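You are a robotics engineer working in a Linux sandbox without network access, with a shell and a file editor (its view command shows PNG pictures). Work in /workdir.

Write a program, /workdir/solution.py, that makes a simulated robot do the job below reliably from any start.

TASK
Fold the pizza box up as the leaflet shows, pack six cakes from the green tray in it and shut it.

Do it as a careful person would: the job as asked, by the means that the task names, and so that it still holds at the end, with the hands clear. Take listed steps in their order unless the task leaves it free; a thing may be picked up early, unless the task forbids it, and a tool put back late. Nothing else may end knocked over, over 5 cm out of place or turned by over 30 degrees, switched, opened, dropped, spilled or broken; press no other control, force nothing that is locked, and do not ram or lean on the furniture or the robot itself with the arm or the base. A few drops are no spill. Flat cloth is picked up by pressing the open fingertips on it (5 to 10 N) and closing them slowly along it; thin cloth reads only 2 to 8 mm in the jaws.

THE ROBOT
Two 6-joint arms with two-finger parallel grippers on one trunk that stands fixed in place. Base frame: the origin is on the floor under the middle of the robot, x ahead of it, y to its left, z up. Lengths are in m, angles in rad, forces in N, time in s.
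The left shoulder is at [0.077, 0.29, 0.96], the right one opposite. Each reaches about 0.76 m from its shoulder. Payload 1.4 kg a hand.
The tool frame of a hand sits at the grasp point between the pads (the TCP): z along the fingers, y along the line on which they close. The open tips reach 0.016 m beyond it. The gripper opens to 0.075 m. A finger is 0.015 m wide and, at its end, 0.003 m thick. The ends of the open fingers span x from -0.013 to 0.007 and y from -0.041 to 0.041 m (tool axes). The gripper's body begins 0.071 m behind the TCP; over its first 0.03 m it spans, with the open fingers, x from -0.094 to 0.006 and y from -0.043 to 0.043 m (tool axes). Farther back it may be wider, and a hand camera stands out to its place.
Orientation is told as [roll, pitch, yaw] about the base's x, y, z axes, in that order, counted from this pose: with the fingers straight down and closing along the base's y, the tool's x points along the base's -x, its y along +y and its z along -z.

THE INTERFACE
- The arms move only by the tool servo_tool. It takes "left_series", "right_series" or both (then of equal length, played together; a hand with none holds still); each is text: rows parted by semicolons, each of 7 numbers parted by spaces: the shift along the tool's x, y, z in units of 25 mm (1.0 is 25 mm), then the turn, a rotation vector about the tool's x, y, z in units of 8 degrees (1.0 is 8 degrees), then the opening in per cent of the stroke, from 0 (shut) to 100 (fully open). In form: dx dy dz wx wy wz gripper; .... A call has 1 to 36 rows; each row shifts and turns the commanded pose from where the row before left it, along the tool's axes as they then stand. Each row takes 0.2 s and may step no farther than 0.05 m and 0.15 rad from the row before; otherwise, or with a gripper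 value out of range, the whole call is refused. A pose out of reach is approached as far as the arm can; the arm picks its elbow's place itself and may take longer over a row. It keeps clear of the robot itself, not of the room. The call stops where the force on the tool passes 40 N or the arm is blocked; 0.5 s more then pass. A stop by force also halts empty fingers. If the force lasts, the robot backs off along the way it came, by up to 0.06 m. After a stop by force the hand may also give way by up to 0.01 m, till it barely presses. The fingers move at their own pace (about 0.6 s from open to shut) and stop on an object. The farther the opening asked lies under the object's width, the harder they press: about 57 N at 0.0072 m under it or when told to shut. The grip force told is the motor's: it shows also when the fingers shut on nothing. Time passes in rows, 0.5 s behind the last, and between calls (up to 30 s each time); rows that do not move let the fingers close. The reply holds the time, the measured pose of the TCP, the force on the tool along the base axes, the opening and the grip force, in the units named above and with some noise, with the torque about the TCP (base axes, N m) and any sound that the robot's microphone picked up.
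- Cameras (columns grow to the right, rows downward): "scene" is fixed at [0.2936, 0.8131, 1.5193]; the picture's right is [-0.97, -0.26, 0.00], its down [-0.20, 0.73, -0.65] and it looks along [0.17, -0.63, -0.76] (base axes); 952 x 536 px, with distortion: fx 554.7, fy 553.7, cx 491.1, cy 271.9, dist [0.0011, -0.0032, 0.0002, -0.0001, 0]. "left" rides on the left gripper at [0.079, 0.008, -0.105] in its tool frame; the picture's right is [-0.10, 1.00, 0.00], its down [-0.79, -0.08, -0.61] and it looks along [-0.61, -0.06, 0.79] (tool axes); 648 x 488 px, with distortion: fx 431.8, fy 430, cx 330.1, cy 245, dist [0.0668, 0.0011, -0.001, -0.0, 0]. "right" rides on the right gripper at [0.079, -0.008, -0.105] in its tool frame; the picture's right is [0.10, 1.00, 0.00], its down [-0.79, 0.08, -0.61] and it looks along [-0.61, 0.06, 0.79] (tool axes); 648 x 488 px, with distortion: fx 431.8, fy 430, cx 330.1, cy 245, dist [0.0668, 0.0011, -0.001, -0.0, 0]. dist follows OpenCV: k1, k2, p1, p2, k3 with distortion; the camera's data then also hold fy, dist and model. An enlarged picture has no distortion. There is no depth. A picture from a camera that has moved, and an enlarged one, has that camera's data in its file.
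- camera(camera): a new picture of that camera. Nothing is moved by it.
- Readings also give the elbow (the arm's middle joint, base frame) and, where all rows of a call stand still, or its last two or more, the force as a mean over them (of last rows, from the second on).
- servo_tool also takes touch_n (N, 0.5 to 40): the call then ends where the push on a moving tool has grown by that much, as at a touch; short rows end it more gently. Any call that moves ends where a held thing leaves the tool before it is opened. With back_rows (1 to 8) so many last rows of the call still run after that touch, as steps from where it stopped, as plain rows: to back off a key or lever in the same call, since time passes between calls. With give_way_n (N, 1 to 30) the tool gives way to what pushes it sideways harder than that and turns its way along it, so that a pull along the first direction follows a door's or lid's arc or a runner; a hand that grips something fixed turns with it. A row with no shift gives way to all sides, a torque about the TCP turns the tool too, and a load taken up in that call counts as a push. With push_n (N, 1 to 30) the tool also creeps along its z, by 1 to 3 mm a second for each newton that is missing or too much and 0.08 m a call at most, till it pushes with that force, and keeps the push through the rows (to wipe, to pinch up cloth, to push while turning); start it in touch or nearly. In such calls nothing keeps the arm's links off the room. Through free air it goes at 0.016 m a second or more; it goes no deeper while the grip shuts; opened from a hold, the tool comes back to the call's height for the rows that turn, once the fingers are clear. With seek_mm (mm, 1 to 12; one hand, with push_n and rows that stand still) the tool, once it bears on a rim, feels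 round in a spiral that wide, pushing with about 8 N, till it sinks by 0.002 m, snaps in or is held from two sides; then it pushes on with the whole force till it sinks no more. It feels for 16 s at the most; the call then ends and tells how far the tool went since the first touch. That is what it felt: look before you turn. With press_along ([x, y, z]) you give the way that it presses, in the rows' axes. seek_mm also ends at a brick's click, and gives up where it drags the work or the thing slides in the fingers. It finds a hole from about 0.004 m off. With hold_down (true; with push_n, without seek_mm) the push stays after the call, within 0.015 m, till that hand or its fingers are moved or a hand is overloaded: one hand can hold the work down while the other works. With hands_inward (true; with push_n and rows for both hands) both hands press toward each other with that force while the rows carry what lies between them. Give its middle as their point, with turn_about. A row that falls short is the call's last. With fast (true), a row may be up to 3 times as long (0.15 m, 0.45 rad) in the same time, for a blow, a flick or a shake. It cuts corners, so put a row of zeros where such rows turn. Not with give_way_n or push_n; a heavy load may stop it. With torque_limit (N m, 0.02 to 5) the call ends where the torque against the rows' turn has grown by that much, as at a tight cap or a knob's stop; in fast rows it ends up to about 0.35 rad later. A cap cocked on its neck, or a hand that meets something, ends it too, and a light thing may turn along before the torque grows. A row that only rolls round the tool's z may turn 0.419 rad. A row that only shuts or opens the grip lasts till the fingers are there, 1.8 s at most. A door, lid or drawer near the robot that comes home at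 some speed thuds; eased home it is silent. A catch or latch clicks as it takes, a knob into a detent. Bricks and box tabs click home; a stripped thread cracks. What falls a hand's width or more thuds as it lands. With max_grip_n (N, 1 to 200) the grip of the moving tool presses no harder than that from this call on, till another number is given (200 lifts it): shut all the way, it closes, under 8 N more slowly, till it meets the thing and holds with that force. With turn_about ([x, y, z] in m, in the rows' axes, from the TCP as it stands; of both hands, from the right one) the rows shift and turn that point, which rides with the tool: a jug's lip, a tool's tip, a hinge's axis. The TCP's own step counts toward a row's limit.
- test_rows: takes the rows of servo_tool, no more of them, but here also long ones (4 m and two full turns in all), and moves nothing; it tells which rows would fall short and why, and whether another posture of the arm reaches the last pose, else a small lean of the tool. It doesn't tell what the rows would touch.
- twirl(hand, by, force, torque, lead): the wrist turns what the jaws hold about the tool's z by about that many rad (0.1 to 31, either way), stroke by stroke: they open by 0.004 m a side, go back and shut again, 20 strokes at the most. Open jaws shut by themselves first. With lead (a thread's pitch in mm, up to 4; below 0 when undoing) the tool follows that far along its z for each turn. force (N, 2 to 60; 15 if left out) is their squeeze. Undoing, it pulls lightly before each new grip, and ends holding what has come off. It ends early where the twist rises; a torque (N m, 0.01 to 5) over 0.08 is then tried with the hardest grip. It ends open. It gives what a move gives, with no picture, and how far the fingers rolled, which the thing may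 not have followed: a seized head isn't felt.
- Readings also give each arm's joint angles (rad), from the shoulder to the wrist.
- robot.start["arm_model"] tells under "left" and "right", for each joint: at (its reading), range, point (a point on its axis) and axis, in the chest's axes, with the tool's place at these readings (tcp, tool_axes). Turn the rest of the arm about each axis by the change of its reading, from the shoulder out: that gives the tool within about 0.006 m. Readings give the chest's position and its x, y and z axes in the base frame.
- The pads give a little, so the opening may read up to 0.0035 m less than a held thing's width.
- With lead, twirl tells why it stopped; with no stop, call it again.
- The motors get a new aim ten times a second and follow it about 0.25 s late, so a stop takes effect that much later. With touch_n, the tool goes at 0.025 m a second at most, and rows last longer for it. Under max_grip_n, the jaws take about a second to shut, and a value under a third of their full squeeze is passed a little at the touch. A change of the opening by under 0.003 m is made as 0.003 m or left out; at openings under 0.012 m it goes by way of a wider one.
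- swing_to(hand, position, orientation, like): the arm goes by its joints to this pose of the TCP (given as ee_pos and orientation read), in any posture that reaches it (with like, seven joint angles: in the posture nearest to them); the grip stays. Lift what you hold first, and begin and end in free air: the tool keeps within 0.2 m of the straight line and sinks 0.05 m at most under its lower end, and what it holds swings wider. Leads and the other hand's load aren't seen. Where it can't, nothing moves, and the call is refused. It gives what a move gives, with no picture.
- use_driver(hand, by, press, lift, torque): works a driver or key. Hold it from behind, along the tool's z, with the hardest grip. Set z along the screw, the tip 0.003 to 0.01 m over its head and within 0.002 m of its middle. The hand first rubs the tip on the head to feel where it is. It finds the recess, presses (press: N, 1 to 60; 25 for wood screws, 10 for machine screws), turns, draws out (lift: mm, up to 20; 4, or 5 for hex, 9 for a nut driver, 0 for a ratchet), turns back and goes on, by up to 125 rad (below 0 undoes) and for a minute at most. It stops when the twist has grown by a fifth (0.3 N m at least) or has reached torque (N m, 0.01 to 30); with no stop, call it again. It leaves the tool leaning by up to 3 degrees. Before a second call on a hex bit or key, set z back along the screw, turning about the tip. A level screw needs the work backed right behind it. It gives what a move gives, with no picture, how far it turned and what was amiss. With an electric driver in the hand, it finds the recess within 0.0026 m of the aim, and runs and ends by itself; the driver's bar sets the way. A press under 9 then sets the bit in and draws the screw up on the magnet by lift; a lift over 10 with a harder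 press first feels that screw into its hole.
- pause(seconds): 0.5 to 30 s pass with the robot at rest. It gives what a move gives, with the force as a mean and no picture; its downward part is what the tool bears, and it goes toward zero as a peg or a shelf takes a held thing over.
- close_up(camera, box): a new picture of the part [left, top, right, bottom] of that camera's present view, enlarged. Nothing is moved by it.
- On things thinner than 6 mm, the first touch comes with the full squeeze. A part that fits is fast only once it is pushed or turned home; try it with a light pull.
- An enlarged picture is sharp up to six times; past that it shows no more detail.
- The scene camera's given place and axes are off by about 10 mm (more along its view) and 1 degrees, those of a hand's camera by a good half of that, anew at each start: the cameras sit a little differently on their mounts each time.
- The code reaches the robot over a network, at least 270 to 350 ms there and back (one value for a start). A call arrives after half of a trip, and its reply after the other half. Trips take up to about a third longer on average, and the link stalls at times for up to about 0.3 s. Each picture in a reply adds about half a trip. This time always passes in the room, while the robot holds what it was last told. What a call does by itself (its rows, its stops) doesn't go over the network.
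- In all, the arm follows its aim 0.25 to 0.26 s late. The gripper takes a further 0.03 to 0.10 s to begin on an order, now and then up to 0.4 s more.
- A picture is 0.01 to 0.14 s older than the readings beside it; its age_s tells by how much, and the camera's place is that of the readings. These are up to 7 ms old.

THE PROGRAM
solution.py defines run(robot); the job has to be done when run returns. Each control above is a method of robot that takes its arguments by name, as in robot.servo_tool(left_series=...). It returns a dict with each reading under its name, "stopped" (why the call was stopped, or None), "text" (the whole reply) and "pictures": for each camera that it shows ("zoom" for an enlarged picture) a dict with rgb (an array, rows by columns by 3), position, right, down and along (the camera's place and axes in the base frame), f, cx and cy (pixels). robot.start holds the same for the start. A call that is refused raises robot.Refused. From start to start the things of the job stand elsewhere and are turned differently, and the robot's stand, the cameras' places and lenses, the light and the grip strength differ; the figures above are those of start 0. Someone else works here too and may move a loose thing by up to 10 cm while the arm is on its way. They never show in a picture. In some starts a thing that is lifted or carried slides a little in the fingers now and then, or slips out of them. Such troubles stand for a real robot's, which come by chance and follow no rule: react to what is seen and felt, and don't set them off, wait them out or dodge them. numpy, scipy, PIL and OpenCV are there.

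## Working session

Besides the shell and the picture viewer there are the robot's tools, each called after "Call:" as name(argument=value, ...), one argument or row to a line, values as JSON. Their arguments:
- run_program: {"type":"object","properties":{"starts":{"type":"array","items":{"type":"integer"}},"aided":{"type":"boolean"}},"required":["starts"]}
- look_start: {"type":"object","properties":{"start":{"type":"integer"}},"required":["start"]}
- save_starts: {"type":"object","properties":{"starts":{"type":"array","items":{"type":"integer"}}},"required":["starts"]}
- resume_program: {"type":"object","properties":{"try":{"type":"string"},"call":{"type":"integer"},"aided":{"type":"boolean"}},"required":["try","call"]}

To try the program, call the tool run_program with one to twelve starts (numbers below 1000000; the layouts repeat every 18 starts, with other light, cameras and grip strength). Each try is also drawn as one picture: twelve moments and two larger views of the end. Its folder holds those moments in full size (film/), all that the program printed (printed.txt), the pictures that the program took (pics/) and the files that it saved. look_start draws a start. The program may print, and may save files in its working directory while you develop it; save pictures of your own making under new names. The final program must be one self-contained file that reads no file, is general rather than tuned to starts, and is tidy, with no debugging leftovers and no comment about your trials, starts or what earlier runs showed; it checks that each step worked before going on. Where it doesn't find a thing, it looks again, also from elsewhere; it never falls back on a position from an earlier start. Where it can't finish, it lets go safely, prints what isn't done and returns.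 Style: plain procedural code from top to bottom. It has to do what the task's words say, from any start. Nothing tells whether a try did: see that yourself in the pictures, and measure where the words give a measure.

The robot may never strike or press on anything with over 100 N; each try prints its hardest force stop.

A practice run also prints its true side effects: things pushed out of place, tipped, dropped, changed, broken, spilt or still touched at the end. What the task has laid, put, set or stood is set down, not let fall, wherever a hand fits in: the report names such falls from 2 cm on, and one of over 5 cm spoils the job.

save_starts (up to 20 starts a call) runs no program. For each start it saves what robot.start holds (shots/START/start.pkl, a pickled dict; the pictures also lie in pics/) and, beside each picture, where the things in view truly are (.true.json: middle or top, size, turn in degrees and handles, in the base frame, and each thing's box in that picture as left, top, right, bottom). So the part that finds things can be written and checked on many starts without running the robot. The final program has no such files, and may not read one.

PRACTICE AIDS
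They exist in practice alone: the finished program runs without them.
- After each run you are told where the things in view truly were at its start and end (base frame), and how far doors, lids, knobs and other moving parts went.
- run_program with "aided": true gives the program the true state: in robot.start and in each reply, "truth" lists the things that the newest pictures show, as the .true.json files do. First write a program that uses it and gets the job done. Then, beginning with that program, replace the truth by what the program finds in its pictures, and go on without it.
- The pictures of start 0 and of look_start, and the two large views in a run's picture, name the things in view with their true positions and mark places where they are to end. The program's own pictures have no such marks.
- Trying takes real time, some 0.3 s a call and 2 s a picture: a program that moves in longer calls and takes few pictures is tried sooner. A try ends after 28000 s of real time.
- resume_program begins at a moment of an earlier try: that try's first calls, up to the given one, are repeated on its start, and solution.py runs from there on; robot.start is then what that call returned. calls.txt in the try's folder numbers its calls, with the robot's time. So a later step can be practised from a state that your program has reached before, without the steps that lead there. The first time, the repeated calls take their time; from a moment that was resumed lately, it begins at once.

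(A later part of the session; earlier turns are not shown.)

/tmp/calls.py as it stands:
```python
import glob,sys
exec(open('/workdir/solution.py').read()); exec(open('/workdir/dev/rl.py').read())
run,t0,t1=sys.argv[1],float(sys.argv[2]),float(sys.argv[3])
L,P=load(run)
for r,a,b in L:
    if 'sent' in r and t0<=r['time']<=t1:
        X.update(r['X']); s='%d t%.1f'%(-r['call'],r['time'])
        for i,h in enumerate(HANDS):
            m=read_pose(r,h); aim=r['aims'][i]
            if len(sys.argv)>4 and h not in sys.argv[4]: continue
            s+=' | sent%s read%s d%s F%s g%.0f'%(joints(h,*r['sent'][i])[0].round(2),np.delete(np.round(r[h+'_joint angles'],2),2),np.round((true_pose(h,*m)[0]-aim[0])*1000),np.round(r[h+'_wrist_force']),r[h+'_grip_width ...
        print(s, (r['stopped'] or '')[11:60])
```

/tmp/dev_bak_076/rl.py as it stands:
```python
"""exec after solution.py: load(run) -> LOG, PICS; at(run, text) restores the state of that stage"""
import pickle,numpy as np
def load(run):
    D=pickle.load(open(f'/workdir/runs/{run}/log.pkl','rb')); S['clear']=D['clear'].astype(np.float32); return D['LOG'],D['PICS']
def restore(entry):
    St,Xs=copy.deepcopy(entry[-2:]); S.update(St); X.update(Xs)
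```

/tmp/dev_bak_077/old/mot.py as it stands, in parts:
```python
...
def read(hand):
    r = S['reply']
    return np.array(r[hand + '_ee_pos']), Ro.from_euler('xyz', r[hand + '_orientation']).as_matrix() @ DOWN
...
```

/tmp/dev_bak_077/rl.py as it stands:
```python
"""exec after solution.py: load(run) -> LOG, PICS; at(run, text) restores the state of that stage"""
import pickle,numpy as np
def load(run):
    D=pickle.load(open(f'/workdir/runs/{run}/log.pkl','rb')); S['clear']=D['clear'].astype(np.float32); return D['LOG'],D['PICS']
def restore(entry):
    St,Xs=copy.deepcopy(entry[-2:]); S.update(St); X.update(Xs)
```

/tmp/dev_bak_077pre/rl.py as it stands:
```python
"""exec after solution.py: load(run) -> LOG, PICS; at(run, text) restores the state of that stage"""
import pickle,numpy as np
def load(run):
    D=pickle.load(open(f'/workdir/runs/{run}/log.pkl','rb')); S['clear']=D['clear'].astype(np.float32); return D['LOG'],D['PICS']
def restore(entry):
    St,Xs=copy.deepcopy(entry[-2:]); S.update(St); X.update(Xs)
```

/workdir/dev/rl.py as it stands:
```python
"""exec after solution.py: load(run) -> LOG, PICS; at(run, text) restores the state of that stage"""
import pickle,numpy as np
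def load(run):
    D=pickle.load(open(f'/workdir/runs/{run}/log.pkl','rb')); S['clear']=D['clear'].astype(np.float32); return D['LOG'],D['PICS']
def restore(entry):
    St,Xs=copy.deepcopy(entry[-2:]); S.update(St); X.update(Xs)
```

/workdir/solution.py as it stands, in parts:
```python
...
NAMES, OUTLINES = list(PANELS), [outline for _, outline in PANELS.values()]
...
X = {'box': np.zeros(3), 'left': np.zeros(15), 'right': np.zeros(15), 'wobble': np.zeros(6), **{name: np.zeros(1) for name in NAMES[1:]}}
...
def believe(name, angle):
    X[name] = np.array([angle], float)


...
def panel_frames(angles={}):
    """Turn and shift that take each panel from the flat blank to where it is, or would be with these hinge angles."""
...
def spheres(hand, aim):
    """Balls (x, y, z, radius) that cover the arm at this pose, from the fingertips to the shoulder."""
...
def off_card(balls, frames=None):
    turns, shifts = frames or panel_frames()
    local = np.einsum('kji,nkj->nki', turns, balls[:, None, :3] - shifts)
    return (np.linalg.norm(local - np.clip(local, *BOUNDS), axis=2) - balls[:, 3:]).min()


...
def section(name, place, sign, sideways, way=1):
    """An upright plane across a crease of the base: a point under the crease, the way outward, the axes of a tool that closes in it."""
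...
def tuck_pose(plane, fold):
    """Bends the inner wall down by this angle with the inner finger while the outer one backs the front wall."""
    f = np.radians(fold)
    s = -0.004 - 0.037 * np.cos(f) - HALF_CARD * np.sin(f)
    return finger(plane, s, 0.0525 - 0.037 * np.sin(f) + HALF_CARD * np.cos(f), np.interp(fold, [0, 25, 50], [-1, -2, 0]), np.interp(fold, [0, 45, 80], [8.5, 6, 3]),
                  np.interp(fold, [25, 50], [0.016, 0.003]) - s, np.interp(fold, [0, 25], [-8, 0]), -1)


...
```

```bash
cd /workdir; awk '/^def seat_tabs/{f=1} /^def holding_lid/{exit} f' /tmp/dev_bak_076/two.py; for r in 076_start13 076_start0 076_start9 076_start1 076_start3 076_start8 074_start6; do echo "######## $r"; awk '/=== rolling over the front wall try 0/{f=1} /=== (rolling over the front wall try 1|bring|folding the near back)/{if(f)exit} f' runs/$r/dbg.txt | grep -v "^locate\|^  look\|^dragged\|^AGAIN\|^===\|^slipped clicks 0 t=[0-9]* *$" | sed 's/ t=[0-9]*//; s/ | \[.*g/ g/; s/ box [^ ]*//; s/room.*//' | cut -c1-100 | tr '\n' ';' | sed 's/;roll /; /g'; echo; done
```

```text
def seat_tabs(hand, place, sign, sideways):
    """One hand pinches the double wall and lets it slip while the other presses on its top, till the tabs click into their slots."""
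    def pinching(place, sideways):
        return finger(section('front wall', place, sign, sideways), -0.0035, 0.015, 0, 2, 0.004, 0, 0)

    holder, options = other(hand), []
    holds = [(merit + 0.06 * abs(aim[1][:, 0] @ box_frame()[1][:, 1]), aim, np.vstack([taken(holder, p) for p in (aim, raised(holder, aim, 0.1))]))
             for merit, aim in stances(holder, [(u, -0.077, 0.055) for u in (-0.07, -0.045, 0.045, 0.07)], np.zeros(3))]
    for u, lean in itertools.product((-0.03, 0, 0.03), range(-42, 43, 6)):
        pinch = pinching(u, lean)
        busy = np.vstack([taken(hand, p) for p in (pinch, raised(hand, pinch, 0.075))])
        worth = reach_merit(hand, pinch) + room_merit(leeway(hand, pinch), 0.008, 0.022) - 0.3 * abs(u) - 0.3 * abs(u - place) - 0.001 * abs(lean - sideways)
        options += [(worth + merit + room_merit(apart(balls, busy), 0.028, 0.045), aim, pinch) for merit, aim, balls in holds]
    _, stance, pinch = best(options)
    go(hand, pinching(place, sideways), wait=2)
    go(hand, pose(*pinching(place, sideways)[:2], 0.018), pose(*pinch[:2], 0.018), step=0.01)
    go(hand, pinch, wait=5)
    show('shut', [hand])  #D
    plan_info(hand, [], stance, [pinch], 0)  #D
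    lift(holder, 0.08)
    travel(holder, raised(holder, stance, 0.08))
    press(holder, stance)
    for _ in range(4):
        go(hand, pinch, wait=3)
        go(hand, pose(*pinch[:2], 0.022, pinch[3][:3]), wait=4)
        show('slipped clicks %d' % S['clicks'])  #D
        if MOCK: S['clicks'] = 2  #D
        if S['clicks'] >= 2:
            break
    let_go()


######## 076_start13
plan 0.38 right [0.0, 1.0, 42.0] ; 30 [40 90] F[3 0] WT=3 FW=74 NFE=87 FFE=85; 30 [ 3 98] F[4 0] IW=6 WT=8 FW=91 NFE=91 FFE=91; 30 [-11  93] F[8 2] IW=13 WT=16 FW=93 NFE=112 FFE=102 NS=82; 30 [-27  81] F[6 3] WT=38; 30 [-35  63] F[4 5] WT=62 NFE=106 FFE=107 FS=82; 30 [10 90] F[-3  0] IW=4 WT=38 FW=76 NFE=87 FFE=87; 30 [-20  78] F[5 2] IW=6 WT=46 FW=91 NFE=95 FFE=96; 36 [-28  62] F[5 6] IW=15 WT=60 NFE=99 FFE=99; 54 [-25  41] F[-3  5] WT=67 IW=50 NFE=94 FFE=94 NS=86 FS=86; 55 [-26   5] F[-3  0] FW=88 IW=54 WT=88 NFE=90 FFE=90 NS=89 FS=89; 42 [-25   2] F[2 3] ;  >> stopped in row 4 (right hand): the held thing left the tool; the commanded pose is now the meas; 26 [-12   3] F[0 3] IW=71 FW=90 WT=89;  >> stopped in row 4 (right hand): the held thing left the tool; the commanded pose is now the meas; 15 [0 3] F[2 1] IW=104 WT=70;shut IW=110 g9;plan 0.00 right [] ;  >> heard: click, click;slipped clicks 2 IW=92 WT=88;  seen [390. 222.   8.] err [ 6.6 -0.5 -0.5] FW 88/89 WT 75/88 IW 100/91 FBE 0/-12 NBE 0/-23;
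######## 076_start0
plan 0.39 right [0.0, 1.0, 42.0] ; 30 [38 93] F[2 0] FW=71 NFE=87 FFE=80; 30 [ 0 99] F[1 0] IW=4 WT=4 FW=90 NFE=90 FFE=92; 30 [-15  95] F[6 1] IW=12 WT=14 FW=92 NFE=108 FFE=98; 30 [-30  85] F[2 3] IW=13 WT=33 FS=67 NFE=114 FFE=106; 30 [-37  66] F[5 6] WT=59 FS=77 NFE=111 FFE=116; 30 [12 87] F[-3  0] IW=3 WT=34 FW=72 NFE=87 FFE=85; 30 [-21  79] F[2 4] IW=5 WT=41 FW=90 FS=79 NFE=93 FFE=96; 36 [-28  63] F[4 6] IW=12 WT=63 FS=84 NFE=100 FFE=101; 54 [-28  55] F[-2  9] IW=32 FS=85; 54 [-28  52] F[ 0 10] IW=36 NFE=97 FFE=100; 41 [-33  23] F[1 4] IW=72 FW=88 WT=68 NFE=89 FS=87 FFE=89; 26 [-21  19] F[-1  6] IW=91 FW=90 WT=65 NFE=92 FFE=92; 15 [-10  18] F[-1  4] IW=104 WT=66;shut IW=117 WT=63 NFE=90 FFE=90 g8;plan 0.00 right [] ;slipped clicks 0 IW=95 WT=74 FS=88;  >> heard: click, click;slipped clicks 2 IW=99 WT=80;  seen [382. 227.   8.] err [ 4.4 -1.8  0.8] FW 88/90 WT 63/80 IW 108/99 FS 66/89 FBE 0/-9 NBE 0/-24;
######## 076_start9
plan 0.38 right [-0.03, 1.0, 36.0] ; 30 [38 92] F[2 0] FW=71 NFE=84; 30 [-1 99] F[4 0] IW=4 WT=5 NFE=91 FW=91; 29 [-18  95] F[2 2] IW=10 WT=13 FW=95 NFE=116; 30 [-33  86] F[6 3] IW=13 WT=31 NFE=122 NS=76; 30 [-43  73] F[1 6] WT=51 FW=96; 30 [12 91] F[-2  0] IW=3 WT=28 NFE=85 FW=75; 30 [-22  82] F[4 2] IW=5 WT=37 NFE=103 FW=93 FS=75; 37 [-24  69] F[5 7] IW=9 WT=50 NFE=111; 54 [-24  65] F[-1 12] WT=56 IW=11 FW=95 NFE=116 FS=77 NS=78; 57 [-24  64] F[ 1 16] WT=58; 41 [-24  61] F[ 6 18] WT=60 NFE=118 FS=79; 27 [-23  60] F[ 6 18] WT=63 NS=80; 15 [-23  60] F[ 3 16] WT=64 NFE=120;shut WT=67 IW=9 NFE=118 FFE=118 FS=81 g4;plan 0.00 right [] ;slipped clicks 0 WT=72 IW=5 FW=93 NS=82;slipped clicks 0 WT=74 FS=83;slipped clicks 0 WT=76 FFE=119 NFE=120 NS=84;slipped clicks 0 WT=78 FS=84;  seen [381. 239.   2.] err [  8.8 -31.3   1.5] FW 94/54 WT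 1/44 FS 72/79 FFE 90/80 NFE 90/83 FBE 0/;
######## 076_start1
plan 0.38 right [-0.03, 1.0, 36.0] ; 30 [38 95] F[2 2] FW=70 FS=81 NFE=85; 30 [ -2 101] F[ 4 -1] IW=4 WT=5 FW=90 NFE=90; 30 [-18  98] F[5 1] IW=11 WT=13 FW=92 NFE=105 FFE=104; 30 [-34  88] F[5 5] IW=13 WT=35 NFE=107 FFE=106; 30 [-44  72] F[3 5] IW=16 WT=56; 30 [10 91] F[-2  0] IW=6 WT=34 NFE=86 FW=71; 30 [-22  79] F[4 3] IW=7 WT=41 NFE=96 FW=91 FFE=96; 37 [-26  70] F[3 8] IW=14 WT=53 NFE=100 FFE=100; 55 [-26  60] F[ 0 13] WT=46 IW=47 NFE=98 FFE=98; 54 [-26  57] F[ 0 12] WT=48 IW=50 FS=83 NS=83; 42 [-34  19] F[-2  3] NFE=89 IW=91 FW=88 WT=54 NS=86 FS=86 FFE=89;  >> stopped in row 4 (right hand): the held thing left the tool; the commanded pose is now the meas; 26 [-23  15] F[-1  0] IW=106;  >> stopped in row 4 (right hand): the held thing left the tool; the commanded pose is now the meas; 15 [-13  12] F[-1 -1] FW=90 IW=119 NS=88 FS=88;shut IW=121 WT=58 g8;plan 0.00 right [] ;slipped clicks 0 IW=100 WT=72;slipped clicks 0 IW=109 WT=70;slipped clicks 0 ;slipped clicks 0 ;  seen [427. 221.  22.] err [16.1  3.7  0.8] FW 53/52 NS 81/88 FFE 90/84 FBE 0/-10 NBE 0/-26;
######## 076_start3
plan 0.38 right [-0.03, 1.0, 36.0] ; 30 [  3 102] F[2 0] BW=0 FW=8; 30 [-12 104] F[2 0] NBE=-25; 30 [-34  92] F[3 1] ; 30 [-40  65] F[4 0] ; 30 [-31  34] F[1 1] ; 30 [10 88] F[-3 -1] ; 30 [-23  67] F[3 0] ; 36 [-21  33] F[2 1] NS=86; 56 [-11   7] F[0 1] ; 56 [-11   7] F[-4  3] ; 41 [-11   6] F[-1  5] FW=6; 26 [-14   6] F[0 2] ; 14 [-7  6] F[-3  2] ;shut NFE=87 g5;plan 0.00 right [] ;slipped clicks 0 FW=8 NFE=83 FS=40 FBE=-3;  seen [389. 219.  13.] err [ 9.2 -3.3  0.8] FW 10/8 FS 79/61 FFE 90/79 NFE 90/83 FBE 0/-8 NBE 0/-25;
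######## 076_start8
plan 0.38 right [-0.03, 1.0, 48.0] ; 30 [35 96] F[2 0] NFE=86 FW=72 FFE=85; 30 [ -3 102] F[5 0] IW=5 WT=6 NFE=91 FW=91 FFE=91; 30 [-20  98] F[4 4] IW=13 WT=15 NFE=108 FW=93 NS=80 FFE=106; 30 [-36  85] F[6 5] WT=38; 30 [-33  69] F[3 6] WT=57 FFE=109; 30 [12 85] F[-3 -1] IW=3 WT=32 NFE=86 FW=72 FFE=86; 30 [-21  78] F[4 4] IW=5 WT=43 NFE=98 FW=91 FFE=97; 36 [-27  72] F[3 7] IW=15 WT=49 NFE=99 FS=81 FFE=99; 54 [-32  60] F[0 9] WT=45 IW=46 NFE=98 NS=82 FFE=98; 55 [-42  40] F[-4  6] NFE=93 IW=79 WT=39 FS=83 FFE=93;  >> stopped in row 4 (right hand): the held thing left the tool; the commanded pose is now the meas; 43 [-35  26] F[0 5] NFE=89 IW=96 FW=88 WT=42 NS=85 FS=85 FFE=89;  >> stopped in row 4 (right hand): the held thing left the tool; the commanded pose is now the meas; 26 [-25  16] F[2 3] IW=110 WT=48 NS=87 FS=87; 14 [-13  11] F[-3  0] FW=90 IW=121 WT=52;shut WT=58 g9;plan 0.00 right [] ;slipped clicks 0 WT=71 IW=101 NS=88 FS=88;  >> heard: click, click;slipped clicks 2 WT=81 IW=98;  seen [405. 294.  21.] err [ 8.5 -0.   0.6] FW 88/90 WT 75/81 FS 77/89 FBE 0/-11 NBE 0/-18;
######## 074_start6
plan right [-0.03, 1.0, 30.0] m0.27 | hold [ 0 40] lean30 m0.76 apart72 card15 F-18; 30 [39 86] F[2 1] WT=3 FW=70 NFE=86; 30 [ 0 91] F[4 0] IW=4 WT=5 NFE=90 FW=90; 30 [-14  88] F[4 4] IW=12 WT=14 NFE=108 FW=92 FS=81; 30 [-30  75] F[6 3] WT=44; 30 [-36  64] F[5 7] IW=14 WT=61; 30 [10 84] F[-1 -1] IW=3 WT=37 NFE=86 FW=72 FS=82; 30 [-16  71] F[3 2] IW=5 WT=46 NFE=96 FW=91; 37 [-23  64] F[5 8] WT=58 IW=11 NFE=100; 55 [-23  57] F[-1 12] IW=34 FS=84; 54 [-22  54] F[-1 14] WT=60 IW=37; 42 [-25   4] F[2 4] NFE=90 FW=89 IW=62 WT=97 NS=90 FS=90 FFE=90; 28 [-22   4] F[-1  6] IW=68 WT=93;  >> stopped in row 4 (right hand): the held thing left the tool; the commanded pose is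 now the meas; 15 [-7  5] F[-2  1] IW=107 WT=70 NS=88 FS=88;shut 9.0 [-4  5] F[-2  0] FW=90 IW=111;plan right [] m0.54 | hold [ 70 -77] lean30 m0.35 apart59 card21 F-18;  >> heard: click, click;slipped clicks 2 IW=92 WT=89;  seen [403. 221.  16.] err [ 4.9  2.7 -0.4] FW 87/89 FBE 0/-13 NBE 0/-9;
```

```bash
cd /workdir; awk '/=== rolling over the front wall try 0/{f=1} f' runs/078_start15/dbg.txt | grep "^roll" | head -7; python3 /tmp/calls.py 078_start15 $(awk '/=== rolling over the front wall try 0/{f=1} f' runs/078_start15/dbg.txt | grep "^roll" | head -1 | sed 's/.*t=\([0-9]*\).*/\1/' | awk '{print $1-1, $1+11}') right; cat > /tmp/clr.py <<'E'
exec(open('/workdir/solution.py').read())
X['box']=np.array([.42,.22,0])
for n in NAMES[1:]:
    if n.endswith(('side','front ear')) or n=='front wall': believe(n,90)
fr=panel_frames({'wall top':90,'inner wall':45})
for place in (-0.03,0,0.03):
  for sign in (-1,1):
    print(place,sign,[ '%d:%.0f/%.0f'%(sw,*[off_card(spheres('right',p)[4:],fr)*1000 for p in (tuck_pose(pl,5),tuck_pose(pl,62))]) for sw in (0,12,24,30,36,42,48) for pl in [section('front wall',place,sign,sw)]])
E
python3 /tmp/clr.py
```

```text
roll 30 [39 93] F[3 1] t=803 box 414,298,10/0 NBE=-6 FW=69 NFE=86 FFE=85
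roll 30 [ -1 100] F[5 0] t=805 IW=4 WT=4 NFE=90 FW=90 FFE=90
roll 30 [-18  96] F[6 3] t=807 IW=11 WT=14 NS=83 NFE=99 FW=91 FFE=96
roll 30 [-33  86] F[6 3] t=808 IW=13 WT=32 NFE=104 FFE=99
roll 30 [-36  86] F[ 4 11] t=810 IW=12 WT=48 NFE=102
roll 30 [14 82] F[-3  0] t=812 IW=1 WT=22 NFE=84 FW=51 FFE=80
roll 30 [-16  56] F[4 0] t=814 
261 t803.3 | sent[ 1.07  0.73  1.53  0.04 -0.47  0.79] read[1.05 0.71 1.55 0.04 2.04 0.78] d[1. 5. 5.] F[-2. -3.  1.] g30 
262 t805.0 | sent[ 1.12  0.83  1.32  0.17 -0.47  0.84] read[1.1  0.81 1.34 0.17 2.06 0.83] d[-1.  8.  3.] F[-2. -5.  0.] g30 
263 t806.6 | sent[ 1.15  0.91  1.22  0.24 -0.45  0.86] read[1.12 0.88 1.22 0.23 2.06 0.85] d[-2.  9. -0.] F[-0. -6.  3.] g30 
264 t808.3 | sent[ 1.18  1.08  0.95  0.49 -0.52  0.83] read[1.16 1.02 0.96 0.44 2.13 0.83] d[-2.  8. -3.] F[ 0. -6.  3.] g30 
265 t810.0 | sent[ 1.2   1.47  0.26  1.   -0.65  0.8 ] read[1.2  1.29 0.42 0.81 2.28 0.8 ] d[ 3. -3. 15.] F[-2. -5. 11.] g30 
266 t811.8 | sent[ 1.09  0.78  1.41  0.13 -0.47  0.81] read[1.09 0.81 1.4  0.15 2.05 0.8 ] d[ -4.   1. -10.] F[ 2.  4. -0.] g30 
267 t813.5 | sent[ 1.17  1.05  1.    0.48 -0.56  0.81] read[1.16 1.03 1.02 0.46 2.12 0.81] d[-17.  -2. -28.] F[-1. -4. -0.] g30 
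-0.03 -1 ['0:53/18', '12:41/12', '24:29/2', '30:22/-5', '36:16/-11', '42:9/-14', '48:2/-13']
-0.03 1 ['0:55/18', '12:57/20', '24:57/19', '30:55/18', '36:54/16', '42:51/14', '48:45/11']
0 -1 ['0:55/18', '12:46/12', '24:28/-0', '30:18/-10', '36:8/-12', '42:-1/-11', '48:-10/-11']
0 1 ['0:55/18', '12:57/20', '24:57/19', '30:55/18', '36:50/16', '42:43/14', '48:36/11']
0.03 -1 ['0:55/18', '12:49/12', '24:40/4', '30:31/0', '36:19/-3', '42:8/-14', '48:-3/-17']
0.03 1 ['0:53/18', '12:57/20', '24:57/19', '30:50/17', '36:37/6', '42:24/-1', '48:13/-1']
```

```bash
cd /workdir && wc -l dev/*.py solution.py && cat dev/main.py dev/full.py
```

```text
   213 dev/act.py
    97 dev/card.py
   113 dev/dbg.py
     5 dev/e16.py
     6 dev/e17.py
    14 dev/e18.py
     7 dev/e19.py
     6 dev/e20.py
    27 dev/e21.py
     5 dev/e22.py
    11 dev/e23.py
     8 dev/e24.py
     6 dev/e25.py
     6 dev/e26.py
     7 dev/e27.py
     7 dev/e28.py
    15 dev/e29.py
     8 dev/e30.py
    23 dev/e31.py
    10 dev/e32.py
     8 dev/e33.py
     6 dev/e34.py
    16 dev/e35.py
    23 dev/e36.py
     4 dev/ed.py
    37 dev/ev.py
    13 dev/evs.py
    18 dev/flapgeo.py
    15 dev/full.py
    17 dev/geo.py
    65 dev/kin.py
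    13 dev/lay.py
     6 dev/lg.py
   111 dev/main.py
    22 dev/mkset.py
    50 dev/mock.py
   166 dev/mot.py
    33 dev/old_pinch.py
    25 dev/old_wall.py
    31 dev/ov.py
    12 dev/plan.py
     6 dev/rl.py
    33 dev/scan.py
   302 dev/see.py
    70 dev/see2.py
    14 dev/sheet.py
   809 dev/two.py
   538 dev/two_v1.py
    19 dev/util.py
  1961 solution.py
  5037 total


def back_off():
    """After a mishap, the hands open a little, draw back and rise."""
    for hand in HANDS:
        resync(hand, min(S['reply'][hand + '_grip_width'] + 0.014, OPEN))
    for move in (lambda hand: S['aim', hand], lambda hand: hovering(hand, S['aim', hand], 0.05), lifted):
        try:
            play({hand: through(hand, [move(hand)], 0.02) + [move(hand)] * 3 for hand in HANDS}, max_grip_n=200)
        except Trouble:
            pass


def attempt(step, *arguments):
    try:
        step(*arguments)
    except Trouble as trouble:
        note('TROUBLE', trouble)  #D
        back_off()
        return False
    return True


def bring(*wishes):
    """Moves the box till it stands about as well as it can."""
    for allowance in 0.025, 0.04, 0.06:
        place, cost, present = best_place(*wishes)
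        if present < cost + allowance:
            return
        stage('bring %s %.3f -> %.3f' % (np.round(place * [1000, 1000, 57.3]), present, cost), 0)  #D
        if not attempt(shift, place):
            inspect()


def achieve(what, done, step, verify):
    """Does a step and looks at the result, till it is done."""
    for tries in range(4):
        S['tries'] = tries
        if done():
            return
        stage(what, S['tries'])  #D
        attempt(step)
        if not attempt(verify):
            verify()
    if not done():
        raise Trouble(what)


def fold(name, least, step, *hinges):
    """Folds a panel to at least this angle, or a little less after several tries. The hinges are those to be measured after each."""
    achieve('folding the ' + name, lambda: angle_of(name) >= least * (1 - 0.035 * S['tries']), step, lambda: inspect(*hinges or [name]))


def raise_and_roll():
    if angle_of('front wall') < 22:
        raise_front()
        inspect('front wall')
    roll_front()


def check_front_wall():
    rolls = [(90, 90)] + [(0, 0), (45, 5), (45, 35), (50, 65)] * (S['clicks'] < 2)
    inspect('front wall', 'near back ear', 'far back ear', guesses=[{'wall top': top, 'inner wall': inner} for top, inner in rolls])


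def count_cakes():
    if len(S['cakes']) != 6:
        inspect()
        S['cakes'] = []
        note_cakes(overview('right', on_box(0, 0), 0, 0.36))
        find_cakes()


def job():
    flat, walled, formed, lid = (0.39, 0.22, 17), (0.395, 0.115, 2), (0.42, 0.115, 6), ('back wall', 'lid')
    yield 'find the box and the cakes'
    get_bearings()
    find_cakes()
    S['tray'] = np.array(S['cakes'])
    yield 'fold up the sides'
    bring(flat, (-0.119, -0.06))
    for where in ('near', 'far'):
        fold(where + ' side', 6, lambda: break_side(where))
    for where in ('near', 'far'):
        fold(where + ' side', 86, lambda: fold_side(where), where + ' side', where + ' front ear', where + ' back ear')
    yield 'fold in the front ears'
    aside = max(S['tray'][:, 1].max() + 0.06, 0)
    bring((0.41, 0.22 + aside, 170 * aside - 5))
    for where in ('near', 'far'):
        fold(where + ' front ear', 74, lambda: fold_ear(where, 'front'), where + ' side', where + ' front ear')
    yield 'raise the front wall and roll it over'
    fold('front wall', 5, break_front)
    fold('front wall', 30, raise_front)
    achieve('rolling over the front wall', lambda: angle_of('front wall') > 82 and S['clicks'] >= 2, raise_and_roll, check_front_wall)
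    yield 'fold in the back ears'
    bring(walled)
    for where in ('near', 'far'):
        fold(where + ' back ear', 80, lambda: fold_ear(where, 'back'))
    yield 'raise the back wall and the lid'
    achieve('raising the lid', lambda: angle_of('back wall') > 15 and angle_of('lid') > 30, raise_lid, lambda: inspect(*lid))
    yield 'fold in the wings and the lid flap'
    for where in ('near', 'far'):
        fold(where + ' wing', 85, lambda: fold_wing(where), *lid, where + ' wing')
    fold('lid flap', 45, fold_lid_flap, *lid, 'lid flap')
    yield 'pack the cakes'
    bring(formed)
    for left in range(5, -1, -1):
        achieve('packing the cakes', lambda: len(free_slots()) <= left, pack_cake, count_cakes)
    yield 'shut the lid'
    inspect(*lid)
    achieve('shutting the lid', lambda: angle_of('back wall') > 78 and angle_of('lid') > 82, shut_lid, lambda: inspect(*lid))


def run(robot):
    begin(Counted(robot))
    try:
        for task in job():
            pass
        task = 'DONE'
    except (Trouble, SystemError) as trouble:
        note('TROUBLE final', trouble)
        back_off()
    finally:
        dump()
    park('right'); park('left')
    print(task, FLAGS[:8], len(FLAGS))
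```

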